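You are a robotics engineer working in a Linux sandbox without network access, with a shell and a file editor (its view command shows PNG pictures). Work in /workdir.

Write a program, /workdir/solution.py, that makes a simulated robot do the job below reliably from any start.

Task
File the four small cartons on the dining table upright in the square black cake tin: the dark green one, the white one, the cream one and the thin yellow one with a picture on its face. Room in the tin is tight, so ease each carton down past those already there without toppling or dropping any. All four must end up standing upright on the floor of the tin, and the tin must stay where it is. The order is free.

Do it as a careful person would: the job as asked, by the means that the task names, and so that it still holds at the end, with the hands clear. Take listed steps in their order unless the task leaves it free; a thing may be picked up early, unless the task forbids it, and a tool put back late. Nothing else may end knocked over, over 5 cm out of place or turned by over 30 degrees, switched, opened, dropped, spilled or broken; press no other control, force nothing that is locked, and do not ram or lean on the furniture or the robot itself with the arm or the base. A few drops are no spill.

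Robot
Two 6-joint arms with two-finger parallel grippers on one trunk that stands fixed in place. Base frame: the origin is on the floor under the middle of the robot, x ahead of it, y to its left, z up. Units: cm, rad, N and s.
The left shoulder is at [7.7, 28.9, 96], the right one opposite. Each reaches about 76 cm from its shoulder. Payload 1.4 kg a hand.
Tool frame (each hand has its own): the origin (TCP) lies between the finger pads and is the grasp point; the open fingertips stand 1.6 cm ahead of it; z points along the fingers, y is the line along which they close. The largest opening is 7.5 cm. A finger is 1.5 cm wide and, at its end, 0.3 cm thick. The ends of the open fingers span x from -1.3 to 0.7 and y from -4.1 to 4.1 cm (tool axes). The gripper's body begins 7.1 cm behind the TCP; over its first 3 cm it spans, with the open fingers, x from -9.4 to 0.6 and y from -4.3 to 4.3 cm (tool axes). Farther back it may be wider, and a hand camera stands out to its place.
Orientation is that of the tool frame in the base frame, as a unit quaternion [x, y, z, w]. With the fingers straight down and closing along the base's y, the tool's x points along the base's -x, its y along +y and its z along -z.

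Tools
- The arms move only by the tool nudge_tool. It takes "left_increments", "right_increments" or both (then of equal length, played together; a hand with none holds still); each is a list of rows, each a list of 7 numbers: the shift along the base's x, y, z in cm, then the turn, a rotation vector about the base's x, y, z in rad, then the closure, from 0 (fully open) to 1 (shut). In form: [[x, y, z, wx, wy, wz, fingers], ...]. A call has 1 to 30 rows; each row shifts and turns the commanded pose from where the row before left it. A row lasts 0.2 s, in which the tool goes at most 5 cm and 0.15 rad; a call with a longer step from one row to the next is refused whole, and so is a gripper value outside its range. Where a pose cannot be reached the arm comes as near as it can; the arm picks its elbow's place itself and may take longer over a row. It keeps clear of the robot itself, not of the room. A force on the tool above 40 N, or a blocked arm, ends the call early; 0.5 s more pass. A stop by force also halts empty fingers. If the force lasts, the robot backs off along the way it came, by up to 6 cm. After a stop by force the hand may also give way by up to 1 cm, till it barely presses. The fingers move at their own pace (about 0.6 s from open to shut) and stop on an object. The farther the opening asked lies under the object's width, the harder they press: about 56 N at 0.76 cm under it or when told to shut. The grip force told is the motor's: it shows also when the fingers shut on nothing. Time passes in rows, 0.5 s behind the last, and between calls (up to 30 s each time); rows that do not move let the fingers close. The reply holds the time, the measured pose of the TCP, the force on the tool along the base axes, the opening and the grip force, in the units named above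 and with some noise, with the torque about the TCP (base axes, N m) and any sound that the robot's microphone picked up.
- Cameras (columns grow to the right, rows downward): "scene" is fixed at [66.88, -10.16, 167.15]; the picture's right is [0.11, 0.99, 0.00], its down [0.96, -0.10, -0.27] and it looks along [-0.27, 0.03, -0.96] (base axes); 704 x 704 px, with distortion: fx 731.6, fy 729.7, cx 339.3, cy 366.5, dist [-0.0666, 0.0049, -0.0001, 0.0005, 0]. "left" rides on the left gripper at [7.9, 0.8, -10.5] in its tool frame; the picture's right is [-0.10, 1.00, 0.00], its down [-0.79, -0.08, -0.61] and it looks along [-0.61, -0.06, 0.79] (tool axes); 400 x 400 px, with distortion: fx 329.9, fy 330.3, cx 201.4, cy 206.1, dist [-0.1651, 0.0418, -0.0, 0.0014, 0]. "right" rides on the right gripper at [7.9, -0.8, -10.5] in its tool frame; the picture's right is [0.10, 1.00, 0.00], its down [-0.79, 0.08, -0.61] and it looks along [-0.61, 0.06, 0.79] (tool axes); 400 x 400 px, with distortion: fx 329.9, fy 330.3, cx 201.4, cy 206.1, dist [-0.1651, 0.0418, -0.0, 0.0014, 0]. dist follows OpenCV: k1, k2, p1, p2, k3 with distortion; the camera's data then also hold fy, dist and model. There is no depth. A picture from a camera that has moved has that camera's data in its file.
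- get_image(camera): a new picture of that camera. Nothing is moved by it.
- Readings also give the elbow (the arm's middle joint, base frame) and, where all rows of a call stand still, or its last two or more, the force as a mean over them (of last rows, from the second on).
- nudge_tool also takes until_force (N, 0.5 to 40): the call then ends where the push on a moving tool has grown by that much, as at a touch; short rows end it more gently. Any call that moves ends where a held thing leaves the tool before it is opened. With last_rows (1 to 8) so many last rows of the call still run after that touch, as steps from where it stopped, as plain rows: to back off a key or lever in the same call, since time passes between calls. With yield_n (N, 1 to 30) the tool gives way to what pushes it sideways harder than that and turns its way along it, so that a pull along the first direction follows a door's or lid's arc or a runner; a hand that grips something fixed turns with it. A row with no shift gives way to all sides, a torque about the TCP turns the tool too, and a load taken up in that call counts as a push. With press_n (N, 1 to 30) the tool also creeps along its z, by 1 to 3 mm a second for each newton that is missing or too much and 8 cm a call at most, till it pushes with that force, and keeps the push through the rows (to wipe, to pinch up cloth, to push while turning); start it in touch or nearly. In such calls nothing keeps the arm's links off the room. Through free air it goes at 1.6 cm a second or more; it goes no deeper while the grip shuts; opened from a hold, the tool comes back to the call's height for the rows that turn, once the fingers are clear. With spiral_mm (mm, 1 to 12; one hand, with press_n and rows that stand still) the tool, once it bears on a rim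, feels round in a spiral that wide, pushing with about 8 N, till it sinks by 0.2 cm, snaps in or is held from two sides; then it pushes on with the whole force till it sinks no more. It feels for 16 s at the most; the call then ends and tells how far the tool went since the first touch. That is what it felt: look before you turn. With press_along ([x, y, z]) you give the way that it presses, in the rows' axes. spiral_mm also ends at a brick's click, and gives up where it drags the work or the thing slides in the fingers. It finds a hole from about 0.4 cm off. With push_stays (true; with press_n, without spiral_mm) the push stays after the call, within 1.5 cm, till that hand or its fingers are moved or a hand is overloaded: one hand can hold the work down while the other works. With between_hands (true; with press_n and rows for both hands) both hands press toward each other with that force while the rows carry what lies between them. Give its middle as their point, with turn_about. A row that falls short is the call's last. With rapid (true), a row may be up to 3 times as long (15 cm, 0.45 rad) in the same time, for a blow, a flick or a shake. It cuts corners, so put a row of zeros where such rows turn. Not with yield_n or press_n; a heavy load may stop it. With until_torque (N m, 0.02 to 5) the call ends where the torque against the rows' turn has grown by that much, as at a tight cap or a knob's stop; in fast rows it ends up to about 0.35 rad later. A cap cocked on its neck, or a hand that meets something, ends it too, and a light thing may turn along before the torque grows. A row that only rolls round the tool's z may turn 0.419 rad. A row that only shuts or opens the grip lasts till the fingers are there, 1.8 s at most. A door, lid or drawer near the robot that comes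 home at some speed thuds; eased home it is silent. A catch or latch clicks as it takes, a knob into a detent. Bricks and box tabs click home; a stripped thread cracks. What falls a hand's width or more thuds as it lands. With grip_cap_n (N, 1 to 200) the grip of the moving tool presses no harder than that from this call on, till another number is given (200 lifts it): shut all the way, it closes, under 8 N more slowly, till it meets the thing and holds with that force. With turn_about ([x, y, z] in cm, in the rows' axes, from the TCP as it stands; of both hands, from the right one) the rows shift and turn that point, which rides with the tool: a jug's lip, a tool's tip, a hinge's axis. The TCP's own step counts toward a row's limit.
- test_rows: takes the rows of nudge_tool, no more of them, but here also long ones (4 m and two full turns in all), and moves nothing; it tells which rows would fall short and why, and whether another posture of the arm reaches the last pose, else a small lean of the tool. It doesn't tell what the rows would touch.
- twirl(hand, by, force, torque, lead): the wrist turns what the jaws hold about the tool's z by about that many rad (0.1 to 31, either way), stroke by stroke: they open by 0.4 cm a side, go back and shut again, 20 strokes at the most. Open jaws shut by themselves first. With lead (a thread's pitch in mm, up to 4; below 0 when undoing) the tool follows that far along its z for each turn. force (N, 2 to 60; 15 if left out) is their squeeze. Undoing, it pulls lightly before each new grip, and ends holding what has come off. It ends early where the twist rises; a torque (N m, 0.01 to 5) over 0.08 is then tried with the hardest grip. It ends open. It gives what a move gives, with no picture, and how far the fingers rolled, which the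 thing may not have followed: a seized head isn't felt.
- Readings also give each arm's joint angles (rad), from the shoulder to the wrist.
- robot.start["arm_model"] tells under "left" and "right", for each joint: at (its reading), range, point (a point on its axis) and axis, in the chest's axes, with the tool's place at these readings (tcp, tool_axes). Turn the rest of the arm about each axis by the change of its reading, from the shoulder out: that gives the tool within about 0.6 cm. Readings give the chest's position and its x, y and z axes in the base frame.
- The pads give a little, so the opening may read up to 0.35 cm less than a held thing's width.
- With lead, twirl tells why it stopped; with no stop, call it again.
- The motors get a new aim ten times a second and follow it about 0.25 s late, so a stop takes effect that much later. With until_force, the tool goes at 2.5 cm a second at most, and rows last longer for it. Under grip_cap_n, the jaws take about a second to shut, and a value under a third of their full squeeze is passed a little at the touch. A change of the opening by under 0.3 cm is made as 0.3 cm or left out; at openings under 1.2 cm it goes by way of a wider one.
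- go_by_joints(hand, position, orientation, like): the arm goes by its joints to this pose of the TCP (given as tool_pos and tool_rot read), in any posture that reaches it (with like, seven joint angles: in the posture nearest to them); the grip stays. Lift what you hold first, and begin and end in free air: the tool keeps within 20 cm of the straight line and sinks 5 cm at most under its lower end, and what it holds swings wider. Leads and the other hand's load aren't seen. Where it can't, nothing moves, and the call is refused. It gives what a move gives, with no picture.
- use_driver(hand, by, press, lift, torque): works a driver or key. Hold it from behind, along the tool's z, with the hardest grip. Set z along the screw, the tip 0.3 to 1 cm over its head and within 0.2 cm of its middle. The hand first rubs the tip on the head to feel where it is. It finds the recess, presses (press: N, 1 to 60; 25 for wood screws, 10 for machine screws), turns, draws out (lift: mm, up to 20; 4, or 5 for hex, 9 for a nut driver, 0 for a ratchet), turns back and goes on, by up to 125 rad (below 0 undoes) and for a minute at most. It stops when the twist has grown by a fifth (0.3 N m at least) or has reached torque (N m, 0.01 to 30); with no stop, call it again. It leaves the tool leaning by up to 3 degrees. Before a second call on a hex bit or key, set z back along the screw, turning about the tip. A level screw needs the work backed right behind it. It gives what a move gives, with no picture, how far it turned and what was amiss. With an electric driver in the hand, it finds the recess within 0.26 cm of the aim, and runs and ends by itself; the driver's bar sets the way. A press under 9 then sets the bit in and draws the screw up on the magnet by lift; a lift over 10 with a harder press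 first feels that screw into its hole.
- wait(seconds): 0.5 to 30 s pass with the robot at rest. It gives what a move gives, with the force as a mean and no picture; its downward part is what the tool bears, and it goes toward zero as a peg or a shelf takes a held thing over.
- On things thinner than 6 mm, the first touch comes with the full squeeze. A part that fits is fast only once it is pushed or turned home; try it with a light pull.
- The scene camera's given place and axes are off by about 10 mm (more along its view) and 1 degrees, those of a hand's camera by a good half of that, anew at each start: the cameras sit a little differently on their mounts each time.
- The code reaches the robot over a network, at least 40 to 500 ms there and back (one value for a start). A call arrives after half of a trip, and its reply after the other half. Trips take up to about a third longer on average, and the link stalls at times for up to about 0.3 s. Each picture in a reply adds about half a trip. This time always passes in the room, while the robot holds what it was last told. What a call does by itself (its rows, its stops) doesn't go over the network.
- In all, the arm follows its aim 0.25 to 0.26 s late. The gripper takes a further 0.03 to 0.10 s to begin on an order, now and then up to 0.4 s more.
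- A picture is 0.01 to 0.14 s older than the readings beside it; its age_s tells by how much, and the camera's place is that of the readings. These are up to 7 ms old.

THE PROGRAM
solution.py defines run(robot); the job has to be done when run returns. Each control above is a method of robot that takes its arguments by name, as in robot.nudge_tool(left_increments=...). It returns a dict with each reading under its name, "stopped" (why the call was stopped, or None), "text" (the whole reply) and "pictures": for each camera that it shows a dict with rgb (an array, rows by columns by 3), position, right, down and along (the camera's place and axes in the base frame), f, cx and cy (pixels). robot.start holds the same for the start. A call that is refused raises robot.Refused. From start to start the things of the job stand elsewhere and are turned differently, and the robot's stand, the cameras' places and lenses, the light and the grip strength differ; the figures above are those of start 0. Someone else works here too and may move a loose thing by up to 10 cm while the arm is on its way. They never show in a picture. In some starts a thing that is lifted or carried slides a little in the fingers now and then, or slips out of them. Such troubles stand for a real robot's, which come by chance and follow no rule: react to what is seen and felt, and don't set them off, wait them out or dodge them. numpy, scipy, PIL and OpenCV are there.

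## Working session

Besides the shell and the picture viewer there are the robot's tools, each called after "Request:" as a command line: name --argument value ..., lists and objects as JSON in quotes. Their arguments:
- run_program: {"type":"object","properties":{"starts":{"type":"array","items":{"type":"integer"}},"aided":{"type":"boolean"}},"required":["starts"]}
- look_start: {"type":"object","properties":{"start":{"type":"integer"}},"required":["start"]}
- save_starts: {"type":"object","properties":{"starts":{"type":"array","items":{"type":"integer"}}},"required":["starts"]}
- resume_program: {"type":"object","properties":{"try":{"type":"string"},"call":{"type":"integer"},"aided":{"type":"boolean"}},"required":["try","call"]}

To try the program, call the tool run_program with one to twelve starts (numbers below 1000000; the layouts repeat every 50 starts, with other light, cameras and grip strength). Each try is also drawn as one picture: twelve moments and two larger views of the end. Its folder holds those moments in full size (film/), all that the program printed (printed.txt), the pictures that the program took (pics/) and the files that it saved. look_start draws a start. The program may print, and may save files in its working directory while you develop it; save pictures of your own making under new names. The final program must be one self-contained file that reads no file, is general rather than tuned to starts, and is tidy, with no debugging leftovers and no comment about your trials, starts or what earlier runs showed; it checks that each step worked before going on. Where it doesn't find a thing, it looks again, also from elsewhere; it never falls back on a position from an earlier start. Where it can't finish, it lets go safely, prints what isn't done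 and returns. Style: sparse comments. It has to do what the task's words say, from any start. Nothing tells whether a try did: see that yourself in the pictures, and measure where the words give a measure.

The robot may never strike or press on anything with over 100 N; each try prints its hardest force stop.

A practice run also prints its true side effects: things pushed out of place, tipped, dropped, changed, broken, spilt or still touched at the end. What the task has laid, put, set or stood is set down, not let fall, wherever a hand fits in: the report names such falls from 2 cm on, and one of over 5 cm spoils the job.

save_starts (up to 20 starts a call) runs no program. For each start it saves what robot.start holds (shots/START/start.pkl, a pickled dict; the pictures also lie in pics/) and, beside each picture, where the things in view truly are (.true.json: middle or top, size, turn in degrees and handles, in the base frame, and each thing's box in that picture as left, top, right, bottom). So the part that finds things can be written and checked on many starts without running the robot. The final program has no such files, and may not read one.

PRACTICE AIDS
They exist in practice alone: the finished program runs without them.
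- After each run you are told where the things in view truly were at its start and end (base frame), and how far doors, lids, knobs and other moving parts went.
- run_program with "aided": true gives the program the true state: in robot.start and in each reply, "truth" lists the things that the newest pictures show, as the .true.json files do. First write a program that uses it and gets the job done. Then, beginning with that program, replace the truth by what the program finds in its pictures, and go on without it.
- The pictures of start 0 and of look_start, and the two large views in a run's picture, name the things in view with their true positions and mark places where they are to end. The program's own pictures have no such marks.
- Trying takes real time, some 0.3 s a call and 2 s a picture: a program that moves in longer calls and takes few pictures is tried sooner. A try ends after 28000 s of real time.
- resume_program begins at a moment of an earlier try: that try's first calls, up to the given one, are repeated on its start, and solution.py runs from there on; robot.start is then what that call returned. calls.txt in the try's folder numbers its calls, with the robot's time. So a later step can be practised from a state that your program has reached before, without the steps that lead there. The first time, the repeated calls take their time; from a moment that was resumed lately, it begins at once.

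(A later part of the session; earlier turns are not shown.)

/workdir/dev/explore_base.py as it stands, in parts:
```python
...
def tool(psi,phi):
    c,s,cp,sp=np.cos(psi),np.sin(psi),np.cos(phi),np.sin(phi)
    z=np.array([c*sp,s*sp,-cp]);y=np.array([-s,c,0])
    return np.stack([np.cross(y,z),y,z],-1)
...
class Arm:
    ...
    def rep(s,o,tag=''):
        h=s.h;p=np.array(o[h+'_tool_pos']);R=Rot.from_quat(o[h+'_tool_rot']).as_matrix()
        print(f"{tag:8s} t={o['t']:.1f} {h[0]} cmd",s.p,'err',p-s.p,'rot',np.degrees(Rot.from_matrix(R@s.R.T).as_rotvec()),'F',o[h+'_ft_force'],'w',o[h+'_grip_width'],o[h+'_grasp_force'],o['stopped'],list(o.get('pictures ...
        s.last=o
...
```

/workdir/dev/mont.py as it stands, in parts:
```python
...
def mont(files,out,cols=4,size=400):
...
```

Request:
run_program --starts '[0,11,36]' --aided true

```text
start 0: the program ran to its end; ended at 165 s after 124 calls; force stops 0; side effects: none; picture: runs/004_start0/film.png
truly, at the start (base frame, cm): box of stock cubes middle [44.0, -14.7, 80.5], turned -144.0 degrees; cake tin1 top [59.0, -3.4, 76.4], turned 152.0 degrees; box of bay leaves middle [42.3, 4.2, 81.0], turned -27.0 degrees; box of dried yeast middle [52.8, -19.4, 80.7], turned -60.0 degrees; box of cake candles middle [29.6, 4.5, 81.0], turned -82.0 degrees; napkin middle [20.9, 28.3, 76.1], its own corners [[42.2, 30.9, 76.2], [20.0, 48.3, 76.4], [1.6, 26.3, 76.1], [23.6, 8.9, 76.1]], 100% lying open; square cake tin middle [59.0, -3.4, 78.2], turned 152.0 degrees; apple middle [50.3, 40.4, 79.1], turned 135.0 degrees; apple middle [61.0, 39.4, 79.2], turned 136.0 degrees
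truly, at the end (base frame, cm): box of stock cubes middle [44.0, -14.7, 80.5], turned -144.0 degrees; cake tin1 top [59.0, -3.4, 76.4], turned 152.0 degrees; box of bay leaves middle [42.3, 4.2, 81.0], turned -27.0 degrees; box of dried yeast middle [52.8, -19.4, 80.7], turned -60.0 degrees; box of cake candles middle [29.6, 4.5, 81.0], turned -82.0 degrees; square cake tin middle [59.0, -3.4, 78.2], turned 152.0 degrees; apple middle [50.3, 40.4, 79.1], turned 135.0 degrees; napkin middle [20.9, 28.3, 76.1], its own corners [[42.2, 30.9, 76.2], [20.0, 48.3, 76.4], [1.6, 26.3, 76.1], [23.6, 8.9, 76.1]], 100% lying open; pepper mill middle [92.6, 0.7, 85.0], turned 135.0 degrees; orange middle [79.4, 20.9, 80.0]; fruit bowl middle [77.8, 21.2, 79.1], turned 135.0 degrees; apple middle [61.0, 39.4, 79.2], turned 136.0 degrees; salt shaker middle [94.0, -9.2, 80.4], turned 135.0 degrees
truly, parts that move: left dining table drawer slides from 0 (shut) to 605 (open) mm: 0 at the start, 0 to 0 on the way, 0 at the end
7] F [3.1, 0.4, -0.1] w 7.49 0.1 None []
v        t=107.2 r cmd [31.66 -1.76 93.74] err [-0.29 -0.07  0.2 ] rot [0.65 0.11 0.48] F [-0.9, -4.6, -1.7] w 7.49 0.0 None []
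s        t=109.2 r cmd [31.07 -2.67 94.83] err [-0.13  0.12 -0.24] rot [ 0.05  0.57 -0.02] F [2.4, 2.7, -0.9] w 7.49 0.1 None []
v        t=114.2 r cmd [ 48.19 -18.31  92.51] err [-0.26  0.11  0.42] rot [-0.36 -0.34  0.11] F [-6.1, 0.2, -1.3] w 7.49 0.0 None []
v        t=118.2 r cmd [38.51 -3.18 95.18] err [-0.14 -0.22  0.4 ] rot [ 0.68 -0.23  0.19] F [-4.6, -3.9, -2.5] w 7.49 0.2 None []
v        t=120.7 r cmd [44.52 -5.53 94.52] err [-0.4   0.08  0.28] rot [ 0.73 -0.27  0.98] F [-5.3, -4.0, -2.6] w 7.49 0.1 None []
s        t=122.9 r cmd [45.81 -5.13 96.13] err [-0.36  0.11  0.4 ] rot [ 0.86 -0.45  0.65] F [-5.7, -4.5, -2.9] w 7.49 0.0 None []
v        t=124.9 r cmd [ 38.77  -9.23 100.04] err [-0.07 -0.1  -0.09] rot [-0.4   0.16 -0.1 ] F [2.8, 2.7, 1.7] w 7.49 0.1 None []
v        t=127.0 r cmd [44.77 -1.95 92.38] err [ 0.05 -0.35  0.72] rot [ 0.25 -0.77 -0.26] F [-6.2, -5.2, -1.1] w 7.49 0.0 None []
v        t=131.4 r cmd [ 44.86 -12.18  93.49] err [-0.09 -0.12 -0.45] rot [-0.48  0.7   0.1 ] F [-0.4, -0.8, -2.1] w 7.49 0.0 None []
s        t=133.2 r cmd [ 44.09 -12.5   94.16] err [ 0.13 -0.15 -0.3 ] rot [-0.3   0.21  0.08] F [5.3, 1.4, 0.5] w 7.49 0.0 None []
up       t=136.8 r cmd [ 44.09 -12.5  100.  ] err [-0.08 -0.28  0.45] rot [ 0.47 -0.26  0.56] F [-5.9, -3.4, -2.8] w 7.49 0.1 None []
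park     t=139.8 r cmd [ 30. -44. 103.] err [-0.04 -0.22  0.08] rot [-0.    0.38 -0.01] F [0.1, 1.7, -3.5] w 7.49 0.0 None []
g        t=142.7 r cmd [ 52. -22. 104.] err [-0.27 -0.67  0.46] rot [-0.13  0.51 -0.23] F [-6.1, -1.5, -2.6] w 7.49 0.0 None []
geo      t=145.7 r cmd [ 64.  -2. 106.] err [-0.33 -0.31  0.29] rot [-0.45  0.15 -0.42] F [-5.8, -1.9, -1.4] w 7.49 0.1 None []
geo      t=148.1 r cmd [ 64.  -2. 106.] err [-0.28 -0.28  0.48] rot [-0.08 -0.04 -0.36] F [-2.9, -1.7, -0.2] w 0.0 35.6 None []
geo      t=152.6 r cmd [ 64.  -2. 106.] err [ 0.12 -0.32 -0.52] rot [-0.15  1.2   0.  ] F [4.5, 1.9, 0.0] w 0.0 36.5 None []
geo      t=155.8 r cmd [ 64.  -2. 106.] err [ 0.18 -0.39 -0.6 ] rot [-0.2   1.3  -0.11] F [0.1, 0.4, 0.3] w 7.49 0.0 None []
geo      t=160.3 r cmd [ 64.  -2. 106.] err [-0.18 -0.16  0.77] rot [-0.05 -1.   -0.06] F [-5.7, -1.8, -0.6] w 7.49 0.2 None []
geo      t=164.9 r cmd [ 64.  -2. 106.] err [-0.17 -0.09  1.06] rot [-0.09 -0.95  0.27] F [-1.6, -0.6, 1.3] w 7.49 0.0 None []

start 11: the program ran to its end; ended at 147 s after 124 calls; force stops 0; side effects: none; picture: runs/004_start11/film.png
truly, at the start (base frame, cm): box of stock cubes middle [58.5, -14.8, 80.5], turned 102.0 degrees; cake tin1 top [49.9, 11.2, 76.4], turned -39.0 degrees; box of bay leaves middle [45.6, -6.2, 81.0], turned 141.0 degrees; box of dried yeast middle [65.4, -12.5, 80.7], turned 137.0 degrees; box of cake candles middle [39.8, 2.1, 81.0], turned -24.0 degrees; napkin middle [27.9, 28.3, 76.1], its own corners [[49.3, 30.9, 76.2], [27.1, 48.3, 76.4], [8.7, 26.3, 76.1], [30.7, 8.9, 76.1]], 100% lying open; square cake tin middle [49.9, 11.2, 78.2], turned -39.0 degrees; left dining table drawer middle [47.2, 27.1, 64.4], slid to 0.0 (shut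 0.0, open 60.5); apple middle [57.4, 40.4, 79.1], turned 135.0 degrees
truly, at the end (base frame, cm): box of stock cubes middle [58.5, -14.8, 80.5], turned 102.0 degrees; cake tin1 top [49.9, 11.2, 76.4], turned -39.0 degrees; box of bay leaves middle [45.6, -6.2, 81.0], turned 141.0 degrees; box of dried yeast middle [65.4, -12.5, 80.7], turned 137.0 degrees; box of cake candles middle [39.8, 2.1, 81.0], turned -24.0 degrees; napkin middle [27.9, 28.3, 76.1], its own corners [[49.3, 30.9, 76.2], [27.1, 48.3, 76.4], [8.7, 26.3, 76.1], [30.7, 8.9, 76.1]], 100% lying open; square cake tin middle [49.9, 11.2, 78.2], turned -39.0 degrees; apple middle [57.4, 40.4, 79.1], turned 135.0 degrees; orange middle [86.5, 20.9, 80.0]; fruit bowl middle [84.9, 21.2, 79.1], turned 135.0 degrees; pepper mill middle [99.7, 0.7, 85.0], turned 135.0 degrees; apple middle [68.1, 39.4, 79.2], turned 136.0 degrees; salt shaker middle [101.1, -9.2, 80.4], turned 135.0 degrees
truly, parts that move: left dining table drawer slides from 0 (shut) to 605 (open) mm: 0 at the start, 0 to 0 on the way, 0 at the end
F [2.5, 2.9, 0.5] w 7.49 0.0 None []
v        t=101.8 r cmd [ 45.32 -20.03  95.83] err [-0.13  0.05 -0.08] rot [-0.07 -0.45 -0.1 ] F [-3.9, 0.8, -1.3] w 7.49 0.1 None []
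s        t=103.8 r cmd [ 45.17 -18.47  97.28] err [ 0.03 -0.09 -0.02] rot [ 0.43 -0.48  0.18] F [-3.5, -1.3, -2.0] w 7.49 0.0 None []
v        t=105.4 r cmd [ 49.   -13.32  92.64] err [-0.21 -0.35  0.23] rot [ 0.38 -0.43  0.27] F [-4.3, -1.4, -0.2] w 7.49 0.1 None []
v        t=107.9 r cmd [ 30.34 -14.39  97.1 ] err [ 0.34  0.1  -0.03] rot [ 0.27 -0.23  0.06] F [3.3, 0.8, 1.0] w 7.49 0.0 None []
v        t=110.7 r cmd [34.62  6.72 96.92] err [ 0.03 -0.34 -0.32] rot [-0.15  0.64  0.13] F [-4.6, -7.5, -4.7] w 7.49 0.1 None []
s        t=112.7 r cmd [33.6   5.19 98.56] err [ 0.08 -0.   -0.67] rot [-0.36  0.86 -0.02] F [3.9, 4.2, 1.3] w 7.49 0.0 None []
v        t=114.4 r cmd [30.1  -2.06 95.1 ] err [ 0.12 -0.33 -0.44] rot [-0.67  0.94 -0.02] F [1.5, 0.4, -1.5] w 7.49 0.1 None []
v        t=116.0 r cmd [33.46 -0.59 94.69] err [-0.04 -0.04  0.09] rot [ 0.46 -0.58 -0.11] F [-3.3, -3.8, -1.1] w 7.49 0.0 None []
v        t=118.2 r cmd [ 36.03 -15.35 100.81] err [-0.07 -0.18 -0.65] rot [-0.67  0.7  -0.08] F [0.2, 0.5, -1.6] w 7.49 0.0 None []
s        t=119.7 r cmd [ 35.65 -14.81 101.11] err [ 0.05 -0.44 -0.68] rot [-0.74  0.92 -0.07] F [0.6, -0.6, -2.4] w 7.49 0.1 None []
up       t=121.3 r cmd [ 35.65 -14.81 101.11] err [-0.03 -0.23 -0.31] rot [0.22 0.19 0.05] F [-3.4, -3.2, -3.3] w 7.49 0.0 None []
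park     t=123.9 r cmd [ 30. -44. 103.] err [-0.18  0.07 -0.1 ] rot [-0.11  0.41 -0.03] F [0.0, 1.5, -2.3] w 7.49 0.0 None []
g        t=126.6 r cmd [ 52. -22. 104.] err [-0.31 -0.78 -0.01] rot [-0.21  0.14 -0.79] F [-8.6, -0.5, -4.4] w 7.49 0.0 None []
geo      t=129.6 r cmd [ 64.  -2. 106.] err [-0.13 -0.48  0.14] rot [-0.36 -0.28 -0.88] F [-6.7, -2.7, -0.7] w 7.49 0.0 None []
geo      t=131.9 r cmd [ 64.  -2. 106.] err [-0.19 -0.32  0.12] rot [-0.2  -0.37 -0.44] F [-5.1, -2.6, -1.1] w 0.0 42.1 None []
geo      t=136.3 r cmd [ 64.  -2. 106.] err [ 0.25 -0.2  -0.53] rot [ 0.19  0.47 -0.23] F [4.0, 0.7, -1.6] w 0.0 42.1 None []
geo      t=138.4 r cmd [ 64.  -2. 106.] err [ 0.16 -0.16 -0.64] rot [ 0.1   0.42 -0.12] F [4.6, 1.2, 0.6] w 7.49 0.0 None []
geo      t=142.7 r cmd [ 64.  -2. 106.] err [-0.17 -0.05  0.41] rot [-0.22 -0.81  0.05] F [-7.4, -1.9, -0.9] w 7.49 0.0 None []
geo      t=147.0 r cmd [ 64.  -2. 106.] err [-0.19  0.11  0.68] rot [-0.3  -0.8   0.02] F [-3.7, -0.3, 0.2] w 7.49 0.1 None []

start 36: the program ran to its end; ended at 153 s after 124 calls; force stops 0; side effects: none; picture: runs/004_start36/film.png
truly, at the start (base frame, cm): box of stock cubes middle [50.1, -7.5, 80.5], turned 128.0 degrees; cake tin1 top [58.0, 5.9, 76.4], turned -147.0 degrees; box of bay leaves middle [42.2, -2.2, 81.0], turned -43.0 degrees; box of dried yeast middle [63.1, -23.6, 80.7], turned 31.0 degrees; box of cake candles middle [37.8, 9.8, 81.0], turned -27.0 degrees; napkin middle [27.9, 28.3, 76.1], its own corners [[49.3, 30.9, 76.2], [27.1, 48.3, 76.4], [8.7, 26.3, 76.1], [30.7, 8.9, 76.1]], 100% lying open; square cake tin middle [58.0, 5.9, 78.2], turned -147.0 degrees; left dining table drawer middle [47.2, 27.1, 64.4], slid to 0.0 (shut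 0.0, open 60.5); apple middle [57.4, 40.4, 79.1], turned 135.0 degrees
truly, at the end (base frame, cm): box of stock cubes middle [50.1, -7.5, 80.5], turned 128.0 degrees; cake tin1 top [58.0, 5.9, 76.4], turned -147.0 degrees; box of bay leaves middle [42.2, -2.2, 81.0], turned -43.0 degrees; box of dried yeast middle [63.1, -23.6, 80.7], turned 31.0 degrees; box of cake candles middle [37.8, 9.8, 81.0], turned -27.0 degrees; napkin middle [27.9, 28.3, 76.1], its own corners [[49.3, 30.9, 76.2], [27.1, 48.3, 76.4], [8.7, 26.3, 76.1], [30.7, 8.9, 76.1]], 100% lying open; square cake tin middle [58.0, 5.9, 78.2], turned -147.0 degrees; apple middle [57.4, 40.4, 79.1], turned 135.0 degrees; orange middle [86.5, 20.9, 80.0]; fruit bowl middle [84.9, 21.2, 79.1], turned 135.0 degrees; pepper mill middle [99.7, 0.7, 85.0], turned 135.0 degrees
truly, parts that move: left dining table drawer slides from 0 (shut) to 605 (open) mm: 0 at the start, 0 to 0 on the way, 0 at the end
rot [-0.55  0.23 -0.17] F [-2.9, -0.3, -1.4] w 7.49 0.0 None []
v        t=103.6 r cmd [45.89 -8.57 92.92] err [0.04 0.17 0.06] rot [-0.11 -0.5  -0.13] F [1.6, 0.6, 2.4] w 7.49 0.0 None []
s        t=105.7 r cmd [ 45.56 -10.45  93.77] err [ 0.11  0.3  -0.62] rot [-0.38 -0.14 -0.  ] F [4.8, 3.0, 0.5] w 7.49 0.0 None []
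v        t=108.5 r cmd [33.37 -2.11 97.68] err [-0.19  0.09 -0.8 ] rot [-0.56  0.68  0.42] F [0.3, 0.2, -1.4] w 7.49 0.0 None []
v        t=110.8 r cmd [32.78 -5.29 93.72] err [-0.02  0.13 -0.29] rot [-0.37  0.43 -0.18] F [1.4, 3.3, 0.4] w 7.49 0.1 None []
v        t=113.8 r cmd [28.75  6.11 92.77] err [-0.07  0.03 -0.12] rot [0.15 0.25 0.45] F [-1.6, -4.3, -1.1] w 7.49 0.0 None []
s        t=115.3 r cmd [27.78  5.96 92.77] err [ 0.13  0.5  -0.17] rot [0.34 0.11 0.52] F [0.5, 1.5, 0.7] w 7.49 0.0 None []
v        t=119.0 r cmd [ 46.81 -19.08  96.79] err [-0.29 -0.01 -0.05] rot [-0.27 -0.04 -0.32] F [-4.8, 1.0, -2.0] w 7.49 0.0 None []
v        t=121.4 r cmd [35.58 -5.29 97.83] err [-0.04 -0.02  0.06] rot [ 0.56 -0.29  0.64] F [-2.1, -2.8, -1.5] w 7.49 0.1 None []
v        t=123.5 r cmd [47.55 -9.47 96.04] err [-0.25 -0.    0.27] rot [ 0.11 -0.31  0.51] F [-5.2, -3.1, -2.0] w 7.49 0.0 None []
s        t=125.1 r cmd [46.96 -8.65 96.34] err [ 0.04 -0.01  0.07] rot [ 0.34 -0.43  0.43] F [-2.5, -1.2, -0.8] w 7.49 0.1 None []
up       t=126.2 r cmd [ 46.96  -8.65 100.  ] err [ 0.04  0.07 -0.52] rot [ 0.02  0.55 -0.11] F [8.9, 4.5, 4.9] w 7.49 0.0 None []
park     t=129.5 r cmd [ 30. -44. 103.] err [-0.1  -0.1  -0.46] rot [-0.    0.26 -0.11] F [0.3, -0.3, 0.8] w 7.49 0.1 None []
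g        t=132.3 r cmd [ 52. -22. 104.] err [-0.42 -0.16 -0.48] rot [-0.08  0.78 -0.44] F [-8.2, -2.1, -4.5] w 7.49 0.1 None []
geo      t=135.2 r cmd [ 64.  -2. 106.] err [-0.22 -0.44 -0.1 ] rot [-0.44 -0.03 -0.34] F [-5.8, -2.0, -0.4] w 7.49 0.0 None []
geo      t=137.6 r cmd [ 64.  -2. 106.] err [-0.21 -0.33  0.06] rot [-0.15 -0.06 -0.06] F [-1.5, -1.2, 1.2] w 0.0 39.5 None []
geo      t=142.0 r cmd [ 64.  -2. 106.] err [ 0.19 -0.16 -0.58] rot [ 0.12  0.74 -0.32] F [4.1, 1.6, 0.3] w 0.0 39.1 None []
geo      t=144.3 r cmd [ 64.  -2. 106.] err [ 0.15 -0.12 -0.6 ] rot [ 0.07  0.6  -0.16] F [1.8, 0.3, 0.4] w 7.49 0.0 None []
geo      t=148.7 r cmd [ 64.  -2. 106.] err [-0.18 -0.06  0.2 ] rot [-0.15 -0.6   0.04] F [-4.9, -1.7, -1.5] w 7.49 0.0 None []
geo      t=153.0 r cmd [ 64.  -2. 106.] err [-0.27  0.11  0.64] rot [-0.04 -1.05  0.17] F [-0.4, 0.3, 1.4] w 7.49 0.0 None []
```

```bash
cd /workdir; cat > dev/cam.py <<'E'
import numpy as np,cv2,pickle,json
from scipy.spatial.transform import Rotation as Rot
def K(p): return np.array([[p['f'],0,p['cx']],[0,p['fy'],p['cy']],[0,0,1.]])
def Rc(p):
    u,_,vt=np.linalg.svd(np.stack([p['right'],p['down'],p['along']],1));return u@vt
def proj(p,X):
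    Y=(X-np.array(p['position']))@Rc(p)
    return cv2.projectPoints(Y.reshape(-1,3),np.zeros(3),np.zeros(3),K(p),np.array(p['dist'],float))[0].reshape(X.shape[:-1]+(2,))
E
cat > /tmp/a.py <<'E'
import sys;sys.path.insert(0,'dev')
from cam import *;from mont import mont
ims=[]
for run,ks in [('004_start11',[0,1,2,3]),('004_start36',[0,5])]:
  L=[o for t,c,o in pickle.load(open(f'runs/{run}/log.pkl','rb')) if t=='geo']
  for k in ks:
    o=L[k];p=o['pictures']['scene'];r=o['reading'];P=np.array(r['right_tool_pos']);R=Rot.from_quat(r['right_tool_rot']).as_matrix()
    s=26;n=624
    u,v=np.meshgrid(np.arange(n)/s-20,np.arange(n)/s-12)
    ax=1 if k in(0,1,4) else 0
    X=P+u[...,None]*R[:,2]+v[...,None]*R[:,ax]
    m=proj(p,X).astype(np.float32)
    im=cv2.remap(p['rgb'][:,:,::-1],m[...,0],m[...,1],cv2.INTER_CUBIC)
    im=(255*(im/255.)**0.6).astype(np.uint8)
    for a in range(0,25,2):
        for b in range(0,25,2): cv2.circle(im,(a*s,b*s),2 if (a!=20 and b!=12) else 3,(0,0,255) if (a==20 or b==12) else (255,0,0),-1)
    cv2.putText(im,'xy'[ax]+' down, z right, 2cm dots; view in tool '+str(np.round((np.array(p['position'])-P)@R)),(3,14),0,0.5,(0,0,255),1)
    ims.append(im)
mont(ims,'view/a.png',3,624)
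E
python3 /tmp/a.py
```

```text
(no output)
```

View /workdir/view/a.png

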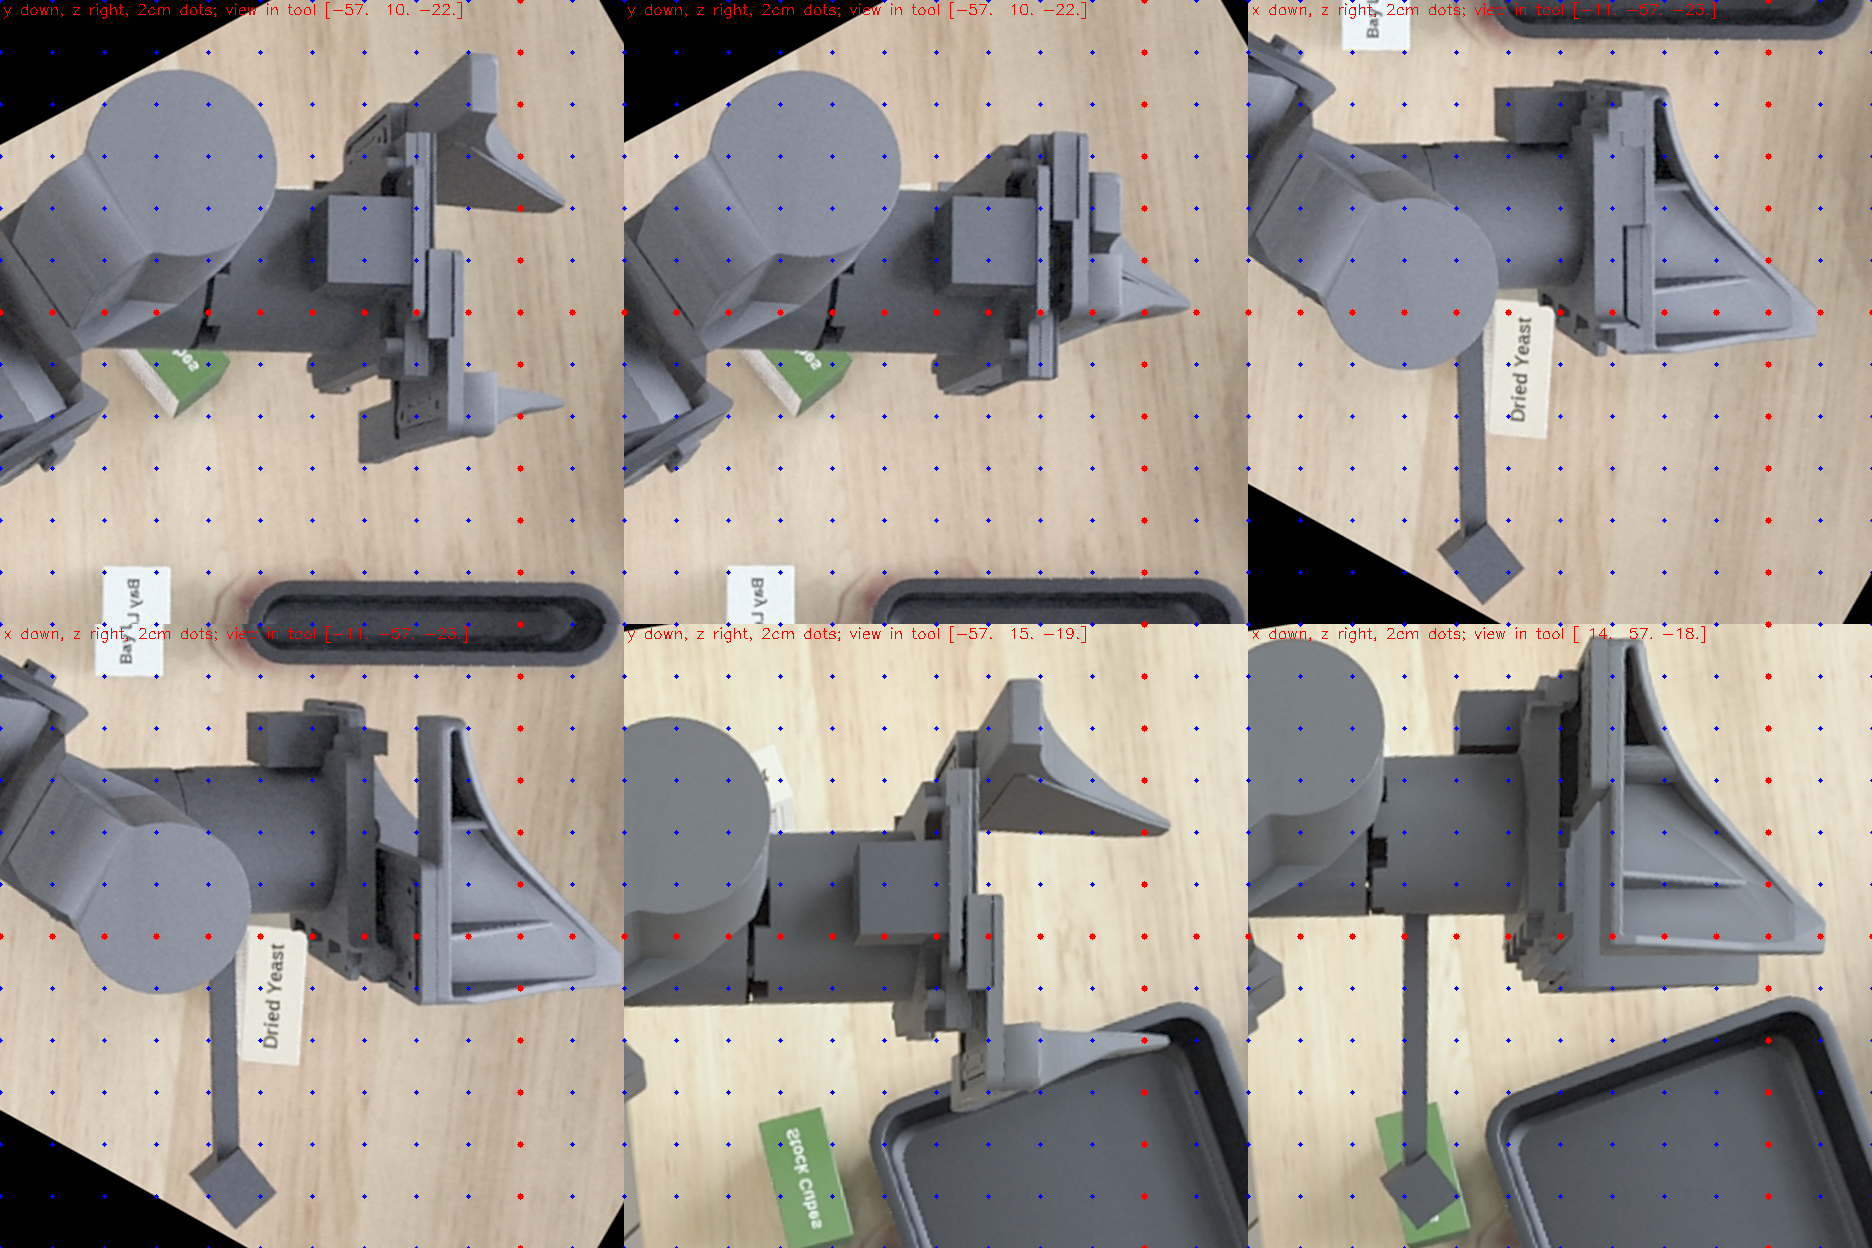

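```bash
cd /workdir/dev; cat > p1_geom.py <<'E'
TABLE = 76.0
TIN_HALF, TIN_INNER, TIN_FLAT, TIN_RIM, TIN_FLOOR = 9.5, 8.6, 8.0, 4.5, 0.4
CARTONS = {  # width, thickness, height
    "green": (7.0, 3.5, 9.0),
    "white": (6.0, 3.5, 10.0),
    "cream": (7.0, 3.0, 9.5),
    "yellow": (6.0, 2.0, 10.0),
}
HALF = {name: np.array(size) / 2 for name, size in CARTONS.items()}
HANDS = {"left": -1, "right": 1}
OPEN = 7.5
UP = np.array([0.0, 0.0, 1.0])


# ---------------------------------------------------------------- geometry

def frame(position, rotation=np.eye(3)):
    position, rotation = np.asarray(position, float), np.asarray(rotation, float)
    pose = np.zeros(np.broadcast_shapes(position.shape[:-1], rotation.shape[:-2]) + (4, 4))
    pose[..., :3, :3], pose[..., :3, 3], pose[..., 3, 3] = rotation, position, 1
    return pose


def inverse(pose):
    rotation = np.swapaxes(pose[..., :3, :3], -1, -2)
    return frame(-(rotation @ pose[..., :3, 3:])[..., 0], rotation)


def carry(pose, points):
    return points @ np.swapaxes(pose[..., :3, :3], -1, -2) + pose[..., None, :3, 3]


def turn(vector):
    return cv2.Rodrigues(np.asarray(vector, float))[0]


def turn_vector(rotation):
    return Rotation.from_matrix(rotation).as_rotvec()


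def spin(axis, angle):
    angle = np.asarray(angle, float)
    i, j = (axis + 1) % 3, (axis + 2) % 3
    rotation = np.zeros(angle.shape + (3, 3))
    rotation[..., axis, axis] = 1
    rotation[..., i, i] = rotation[..., j, j] = np.cos(angle)
    rotation[..., j, i], rotation[..., i, j] = np.sin(angle), -np.sin(angle)
    return rotation


def nudged(pose, change):
    """The pose shifted and turned about its own origin, along the outer axes."""
    return frame(pose[:3, 3] + change[:3], turn(change[3:]) @ pose[:3, :3])


def difference(pose, reference):
    return np.r_[pose[:3, 3] - reference[:3, 3], turn_vector(pose[:3, :3] @ reference[:3, :3].T)]


def unit(vectors):
    return vectors / (np.linalg.norm(vectors, axis=-1, keepdims=True) + 1e-12)


def corners(low, high):
    return np.array(list(itertools.product(*zip(low, high))), float)


def solid(points):
    """Bounding planes (outward normal, offset) of the convex hull of the points."""
    return np.unique(ConvexHull(points).equations.round(5), axis=0)


def blocked(points, eye, planes):
    """Which lines of sight from the eye to the points pass through the solid."""
    near, far = planes[:, :3] @ eye + planes[:, 3], points @ planes[:, :3].T + planes[:, 3]
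    crossing = near / np.where(near == far, 1e-9, near - far)
    enter = np.where(near > 0, np.where(far < 0, crossing, 2), 0).max(1)
    leave = np.where((near <= 0) & (far > 0), crossing, 1).min(1)
    return enter < leave


def finger_corners(width, side):
    """One wedge-shaped finger in the tool frame."""
    sections = ((1.6, -0.7, 0.65, 0.3), (-5.6, -6.8, 1.0, 2.3), (-7.1, -9.4, 1.0, 2.3))
    return np.array([(x, side * (width / 2 + y), z) for z, back, front, thick in sections
                     for x in (back, front) for y in (0, thick)])


PALM = corners((-9.4, -4.6, -10.1), (0.7, 4.6, -7.1))
WRIST = corners((-7.6, -3.2, -22.0), (-1.2, 3.2, -10.1))
E
cat > p3_vision.py <<'E'
# ---------------------------------------------------------------- pictures and edge models

OPPONENT = np.array([[0.33, 0.34, 0.33], [0.5, -0.5, 0.0], [0.25, 0.25, -0.5]], np.float32)


def sample(image, pixels):
    flat = pixels.reshape(-1, pixels.shape[-2], 2).astype(np.float32)
    values = cv2.remap(image, flat, None, cv2.INTER_LINEAR)
    return values.reshape(pixels.shape[:-1] + image.shape[2:])


class View:
    """An undistorted picture with its edge fields."""

    def __init__(self, picture):
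        rows, columns = picture["rgb"].shape[:2]
        pad = 16
        self.f, self.centre = picture["f"], np.array([picture["cx"], picture["cy"]]) + pad
        lens = np.array([[self.f, 0, picture["cx"]], [0, picture.get("fy", self.f), picture["cy"]], [0, 0, 1]])
        ideal = np.array([[self.f, 0, self.centre[0]], [0, self.f, self.centre[1]], [0, 0, 1]])
        u, v = cv2.initUndistortRectifyMap(lens, np.array(picture.get("dist", [0] * 5), float), None, ideal,
                                           (columns + 2 * pad, rows + 2 * pad), cv2.CV_32FC1)
        colours = picture["rgb"].astype(np.float32) @ OPPONENT.T
        self.image = cv2.remap(colours, u, v, cv2.INTER_CUBIC, borderMode=cv2.BORDER_REPLICATE)
        self.valid = ((u > 2) & (u < columns - 3) & (v > 2) & (v < rows - 3)).astype(np.float32)
        axes = np.column_stack([picture["right"], picture["down"], picture["along"]])
        self.nominal = frame(picture["position"], Rotation.from_matrix(axes).as_matrix())
        self.scales = {}

    def project(self, points):
        return self.f * points[..., :2] / np.maximum(points[..., 2:], 0.5) + self.centre

    def edges(self, blur):
        """Colour slopes along x and y, their noise floor, and the contrast-free edge field."""
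        if blur not in self.scales:
            smooth = cv2.GaussianBlur(self.image, (0, 0), blur)
            gx, gy = (cv2.Sobel(smooth, -1, dx, 1 - dx) * self.valid[..., None] / 8 for dx in (1, 0))
            xx, yy, xy = (gx * gx).sum(2), (gy * gy).sum(2), (gx * gy).sum(2)
            floor = 2 * np.sqrt(np.percentile((xx + yy)[self.valid > 0], 50)) + 0.5 / blur
            power = xx + yy + np.float32(floor ** 2)
            field = np.dstack([(xx - yy) / power, 2 * xy / power, gx[..., 0] / power ** 0.5, gy[..., 0] / power ** 0.5])
            self.scales[blur] = gx, gy, floor, field
        return self.scales[blur]


# An edge is a row: point, direction, and 1 where it is known to be darker on its right (seen from the camera).

def line(start, end, eye, step, signed=0):
    """Edge rows along a segment, about `step` radians apart as seen from the eye."""
    count = int(np.linalg.norm(unit(start - eye) - unit(end - eye)) / step) + 1
    points = start + np.outer((np.arange(count) + 0.5) / count, end - start)
    return np.column_stack([points, np.tile(np.r_[unit(end - start), signed], (count, 1))])


def carton_edges(name, eye, f, blur):
    half, rows = HALF[name], []
    for axis in range(3):
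        i, j = (axis + 1) % 3, (axis + 2) % 3
        for a, b in itertools.product((-1, 1), repeat=2):
            if a * eye[i] > half[i] or b * eye[j] > half[j]:
                ends = np.zeros((2, 3))
                ends[:, i], ends[:, j], ends[:, axis] = a * half[i], b * half[j], np.array([-0.94, 0.94]) * half[axis]
                rows.append(line(*ends, eye, (2 + 1.5 * blur) / f))
    marks = print_edges(name)
    sight = eye - marks[:, :3]
    facing = (unit(sight) * marks[:, 7:10]).sum(1)
    slant = facing / np.linalg.norm(np.cross(unit(sight), marks[:, 3:6]), axis=1)
    size = marks[:, 10] * f * slant / np.linalg.norm(sight, axis=1) / np.hypot(blur, 0.7)
    rows.append(marks[(facing > 0.2) & (size > 0.7) & (size < 1.4), :7])
    return np.vstack(rows)


RINGS = [[9.5, 2.2, 4.35, 0.15], [8.8, 1.5, 4.35, 0.15], [8.3, 1.2, 0.4, 0.4]]


def tin_edges(eye, f, blur):
    """The outlines of the rim's outer bead, its inner bead and the foot."""
    rows = []
    for index, (half, radius, height, bead) in enumerate(RINGS):
        angles = np.linspace(0, np.pi / 2, 5)
        outward = np.column_stack([np.cos(angles), np.sin(angles), 0 * angles])
        quarter = radius * outward + (half - radius, half - radius, height)
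        ring = np.vstack([quarter @ spin(2, k * np.pi / 2).T for k in range(4)])
        edge = np.vstack([line(a, b, eye, (2 + 1.5 * blur) / f, 1) for a, b in zip(ring, np.roll(ring, -1, 0))])
        edge[:, 3:6] *= -1
        outward = np.cross(UP, edge[:, 3:6])
        across = unit(np.cross(eye - edge[:, :3], edge[:, 3:6]))
        near = ((eye - edge[:, :3]) * outward).sum(1)
        depth = eye[2] - height
        if index == 0:
            edge[:, :3] += bead * (across - outward)
            edge[near > 0.25 * depth, 6] = 0
        elif index == 1:
            edge[:, :3] -= bead * (across - outward)
            edge[:, 6] = near < 0
        else:
            edge[:, :3] += bead * (across - outward)
            edge = edge[near > 0.3 * depth]
        rows.append(edge)
    return np.vstack(rows)


def behind_tin(points, eye):
    """Which points the tin's walls hide; points and eye are in the tin's frame."""
    share = (TIN_RIM - points[:, 2]) / np.maximum(eye[2] - points[:, 2], 1e-6)
    at_rim = points + share[:, None] * (eye - points)
    inside = np.abs(points[:, :2]).max(1) < TIN_HALF
    walls = solid(corners((-TIN_HALF, -TIN_HALF, 0), (TIN_HALF, TIN_HALF, TIN_RIM + 0.1)))
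    return np.where(inside, (share > 0) & (np.abs(at_rim[:, :2]).max(1) > TIN_INNER), blocked(points, eye, walls))


def agreement(view, blur, pixels, normals, signed):
    """How well the picture bears out each edge, from -1 to 1."""
    nx, ny = normals.T
    weights = np.column_stack([(nx * nx - ny * ny) * ~signed, 2 * nx * ny * ~signed, nx * signed, ny * signed])
    return np.einsum("...nk,nk->...n", sample(view.edges(blur)[3], pixels), weights.astype(np.float32))


def edge_offsets(view, blur, pixels, normals, signed, reach):
    """Distance along each normal to the likeliest edge in the picture, and its weight."""
    steps = np.linspace(-2.5 * reach, 2.5 * reach, 21)
    along = pixels + steps[:, None, None] * normals
    gx, gy, floor, _ = view.edges(blur)
    slope = sample(gx, along) * normals[:, :1] + sample(gy, along) * normals[:, 1:]
    strength = np.where(signed, slope[..., 0], np.linalg.norm(slope, axis=-1))
    before, at, after = strength[:-2], strength[1:-1], strength[2:]
    trust = np.clip(agreement(view, blur, along[1:-1], normals, signed), 0, 1) * ((at > before) & (at >= after))
    liking = trust * (np.maximum(at, 0) / floor) ** 0.3 * np.exp(-0.5 * (steps[1:-1, None] / (1.3 * reach)) ** 2)
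    best = liking.argmax(0), np.arange(len(pixels))
    bend = np.minimum(before[best] - 2 * at[best] + after[best], -1e-6)
    shift = np.clip(0.5 * (before[best] - after[best]) / bend, -0.5, 0.5)
    return steps[1:-1][best[0]] + shift * (steps[1] - steps[0]), trust[best]
E
cat > boot.py <<'E'
import itertools,numpy as np,cv2,pickle,json,glob,os
from scipy.spatial import ConvexHull
from scipy.spatial.transform import Rotation
np.set_printoptions(precision=2,suppress=True,linewidth=200)
D=os.path.dirname(os.path.abspath(__file__))
exec(open(D+'/p1_geom.py').read())
def print_edges(name): return np.zeros((0,11))
if os.path.exists(D+'/p2_print.py'): exec(open(D+'/p2_print.py').read())
exec(open(D+'/p3_vision.py').read())
NAMES={'box of stock cubes':'green','box of bay leaves':'white','box of dried yeast':'cream','box of cake candles':'yellow'}
def truth_poses(things):
    P={}
    for t in things:
        if t['name'] in NAMES:
            n=NAMES[t['name']];c=list(t['centre'])
            if t['tilt']==0 and abs(t['foot_top_z'][0]-76)<0.01: c[2]=76+HALF[n][2]
            P[n]=frame(c,spin(2,np.radians(t['yaw'])))
        if t['name']=='cake tin1': P['tin']=frame(t['top'][:2]+[76],spin(2,np.radians(t['yaw'])))
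    return P
def shot_truth(i):
    return truth_poses(json.load(open(f'{D}/../shots/{i}/pics/000_scene.true.json'))['things'])
def feats(view,cam,P,blur,tool=None,width=7.5):
    out=[];eye=cam[:3,3]
    sol={n:solid(carry(P[n],corners(-HALF[n]-.1,HALF[n]+.1))) for n in P if n!='tin'}
    if tool is not None:
        for k,c in enumerate([finger_corners(width-0.8,1),finger_corners(width-0.8,-1),finger_corners(width+0.8,1),finger_corners(width+0.8,-1),PALM+[0,0,0.6]]): sol[k]=solid(carry(tool,c))
    for b,n in enumerate(P):
        e=carry(inverse(P[n]),eye[None])[0]
        E=tin_edges(e,view.f,blur) if n=='tin' else carton_edges(n,e,view.f,blur)
        X=carry(P[n],E[:,:3]);T=E[:,3:6]@P[n][:3,:3].T
        k=np.ones(len(X),bool)
        for m,s in sol.items():
            if m!=n: k&=~blocked(X,eye,s)
        if n!='tin' and 'tin' in P: k&=~behind_tin(carry(inverse(P['tin']),X),carry(inverse(P['tin']),eye[None])[0])
        out.append(np.column_stack([X,T,E[:,6],np.full(len(X),b)])[k])
    F=np.vstack(out);C=carry(inverse(cam),F[:,:3]);uv=view.project(C)
    k=(C[:,2]>2)&(sample(view.valid,uv)>0.99) if len(F) else np.zeros(0,bool)
    return F[k]
def lin(view,cam,F,pivot):
    X=F[:,:3];C=carry(inverse(cam),X);uv=view.project(C)
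    Jp=view.f/C[:,2,None,None]*np.concatenate([np.broadcast_to(np.eye(2),(len(C),2,2)),-(C[:,:2]/C[:,2:])[...,None]],2)@cam[:3,:3].T
    t=unit((Jp@F[:,3:6,None])[...,0]);n=np.column_stack([t[:,1],-t[:,0]])
    J=-np.concatenate([Jp,np.cross((X-pivot)[:,None],Jp)],2)
    return uv,n,J
def apply(T,th,pivot):
    r=turn(th[3:]);return frame(r@(T[:3,3]-pivot)+pivot+th[:3],r@T[:3,:3])
def fitcam(view,P,sig,tool=None,width=7.5,N=12000,seed=0,th0=None):
    rng=np.random.default_rng(seed);cam0=view.nominal;pivot=cam0[:3,3] if tool is None else tool[:3,3]
    def at(th,blur):
        cam=apply(cam0,th,pivot);F=feats(view,cam,P,blur,None if tool is None else apply(tool,th,pivot),width)
        return (F,)+lin(view,cam,F,pivot+th[:3])
    if th0 is None:
        F,uv,n,J=at(np.zeros(6),4.5)
        if len(F)<10: return None
        sg=F[:,6]>0;Js=(J*sig).reshape(-1,6);H=Js.T@Js/len(F)
        def sc(Z): return agreement(view,4.5,uv+(Z@Js.T).reshape(len(Z),-1,2),n,sg).sum(1)-0.5*(Z*Z).sum(1)
        Z=rng.normal(size=(N,6));S=sc(Z)
        for step in(8,5,3):
            k=np.argsort(-S)[:150];L=np.linalg.cholesky(np.linalg.inv(H/step**2*3+np.eye(6)*3))
            Z2=Z[k,None]+rng.normal(size=(150,16,6))@L.T;Z2[:,0]=Z[k];S2=sc(Z2.reshape(-1,6)).reshape(150,16)
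            Z=Z2[np.arange(150),S2.argmax(1)];S=S2.max(1)
        c=[]
        for k in np.argsort(-S):
            if all((Z[k]-z)@H@(Z[k]-z)>25 for z in c): c.append(Z[k])
            if len(c)==4: break
        c=[z*sig for z in c]
    else: c=[th0]
    best=None
    for th in c:
        for blur,reach in [(2.5,3.5),(2.5,2.5),(1.5,2),(1.5,1.5),(0.8,1.2),(0.8,0.9),(0.8,0.8)][0 if th0 is None else 3:]:
            F,uv,n,J=at(th,blur)
            if len(F)<5: break
            d,w=edge_offsets(view,blur,uv,n,F[:,6]>0,reach);A=np.einsum('ni,nij->nj',n,J);s=np.zeros(6)
            for it in range(4):
                W=w/(1+((d-A@s)/(reach*(1.0,0.7,0.5,0.5)[it]))**2)/(2*reach)**2
                Hh=A.T@(W[:,None]*A)+np.diag(sig**-2.)
                s=np.linalg.solve(Hh,A.T@(W*d)-th/sig**2)
            th=th+s
        else:
            F,uv,n,J=at(th,0.8)
            if len(F)<5: continue
            a=agreement(view,0.8,uv,n,F[:,6]>0);S=a.sum()-0.25*len(a)-((th/sig)**2).sum()
            if best is None or S>best['S']: best=dict(S=S,th=th,q=a.mean(),n=len(a),cam=apply(cam0,th,pivot),uv=uv,a=a,cov=np.linalg.inv(Hh),F=F,nn=n)
    return best
def draw(view,r,z=1):
    im=np.clip(view.image@np.linalg.inv(OPPONENT.T),0,255).astype(np.uint8)[:,:,::-1];im=cv2.resize(im,None,fx=z,fy=z,interpolation=cv2.INTER_CUBIC)
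    for p,a in zip(r['uv'],r['a']): cv2.circle(im,tuple(int(round(x)) for x in ((p+0.5)*z-0.5)*16),10,(255,0,0) if a>0.4 else (0,0,255),-1,cv2.LINE_AA,4)
    return im
def tool_of(r,h): return frame(r[h+'_tool_pos'],Rotation.from_quat(r[h+'_tool_rot']).as_matrix())
SS=np.array([1,1,1.5,.017,.017,.017]);SH=np.array([.7,.7,.7,.05,.05,.05])
E
cat > /tmp/a.py <<'E'
import sys;sys.path.insert(0,'/workdir/dev')
from boot import *;from mont import mont
import time
ims=[]
for run in ['004_start0','004_start11','004_start36']:
    L=pickle.load(open(f'/workdir/runs/{run}/log.pkl','rb'));P=shot_truth(int(run.split('start')[1]))
    res=[]
    for tag,c,o in L:
        if tag not in 'vs': continue
        v=View(o['pictures'][c]);T=tool_of(o['reading'],c);t=time.time()
        r=fitcam(v,P,SH,T)
        res.append((c,o['reading'],v.nominal,r))
        if run=='004_start11' and len(res)%2==0: print(c[0],tag,f"{r['q']:.2f} {r['n']:4d} {time.time()-t:.1f}",r['th'][:3],np.degrees(r['th'][3:]),np.sqrt(np.diag(r['cov']))*[1,1,1,57,57,57])
        if len(res)%12==1: ims.append(draw(v,r))
    pickle.dump(res,open(f'/workdir/dev/fit_{run}.pkl','wb'))
mont(ims[:8],'/workdir/view/a.png',4,432)
E
python3 /tmp/a.py
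```

```text
l v 0.54  537 0.5 [ 0.3   1.19 -1.1 ] [1.2  4.42 1.52] [0.04 0.04 0.07 0.17 0.19 0.15]
l s 0.68  600 0.5 [-0.14  1.08 -0.74] [2.47 5.12 3.16] [0.04 0.04 0.04 0.12 0.13 0.09]
l v 0.62  555 0.4 [ 0.09  1.28 -0.99] [2.46 5.38 1.28] [0.06 0.05 0.09 0.14 0.16 0.13]
l s 0.57  699 0.4 [ 0.04 -0.   -1.83] [0.24 5.16 2.06] [0.04 0.06 0.05 0.1  0.13 0.1 ]
l v 0.54  613 0.5 [ 0.07  0.99 -0.03] [4.15 3.78 2.39] [0.08 0.06 0.11 0.22 0.35 0.09]
l s 0.63  667 0.5 [-0.34  1.75 -1.38] [-0.48  4.73  2.2 ] [0.1  0.07 0.08 0.17 0.34 0.09]
l v 0.58  571 0.5 [ 0.1   1.21 -0.65] [1.43 4.87 2.84] [0.03 0.03 0.03 0.12 0.13 0.14]
l s 0.59  569 0.4 [ 0.74  0.56 -1.45] [-0.18  5.57  2.26] [0.11 0.1  0.1  0.25 0.31 0.11]
l v 0.55  452 0.4 [ 0.18  0.92 -0.17] [2.57 6.03 2.22] [0.06 0.08 0.18 0.23 0.29 0.13]
l s 0.63  639 0.5 [ 0.1   1.79 -0.11] [0.63 6.65 2.49] [0.09 0.1  0.06 0.21 0.18 0.11]
l v 0.64  590 0.4 [-0.24  1.77 -0.63] [1.67 7.1  2.04] [0.03 0.04 0.05 0.13 0.12 0.07]
l s 0.64  544 0.4 [-0.41  1.25  0.16] [4.44 5.42 2.38] [0.04 0.04 0.08 0.18 0.21 0.08]
r v 0.61  586 0.4 [ 0.16 -1.54  0.37] [-2.06  3.9   1.07] [0.04 0.03 0.04 0.14 0.15 0.09]
r s 0.71  602 0.4 [-0.22 -0.5   0.2 ] [-0.56  4.21  0.99] [0.09 0.07 0.05 0.15 0.17 0.13]
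r v 0.79  460 0.5 [-0.14 -0.93 -0.83] [-1.06  3.86  1.38] [0.05 0.07 0.05 0.12 0.12 0.17]
r s 0.73  460 0.3 [-0.29 -1.31 -0.27] [-1.78  3.52 -0.01] [0.06 0.05 0.04 0.13 0.17 0.16]
r v 0.70  665 0.4 [-0.11 -1.33 -0.13] [-1.52  4.04  1.34] [0.03 0.04 0.03 0.11 0.11 0.09]
r s 0.80  465 0.4 [ 0.01 -1.28 -0.77] [-2.22  3.25  1.2 ] [0.06 0.13 0.09 0.14 0.15 0.21]
r v 0.67  459 0.4 [-0.29 -0.95 -0.5 ] [-1.35  3.87  1.64] [0.05 0.08 0.06 0.13 0.16 0.19]
r s 0.72  606 0.4 [-0.21 -0.78 -0.05] [-0.13  3.85  0.75] [0.06 0.04 0.04 0.11 0.13 0.13]
r v 0.78  368 0.3 [-0.48 -0.92 -0.27] [-1.56  3.27 -0.23] [0.13 0.09 0.09 0.15 0.24 0.27]
r s 0.59  577 0.4 [ 0.47 -1.38  0.27] [-2.88  4.52  0.99] [0.05 0.06 0.07 0.19 0.17 0.09]
r v 0.62  547 0.5 [ 0.09 -0.98 -0.21] [-2.85  3.08 -0.17] [0.06 0.05 0.06 0.16 0.19 0.11]
r s 0.65  411 0.2 [-0.32 -0.49 -0.58] [-0.79  3.42 -0.14] [0.1  0.08 0.08 0.17 0.21 0.15]
```

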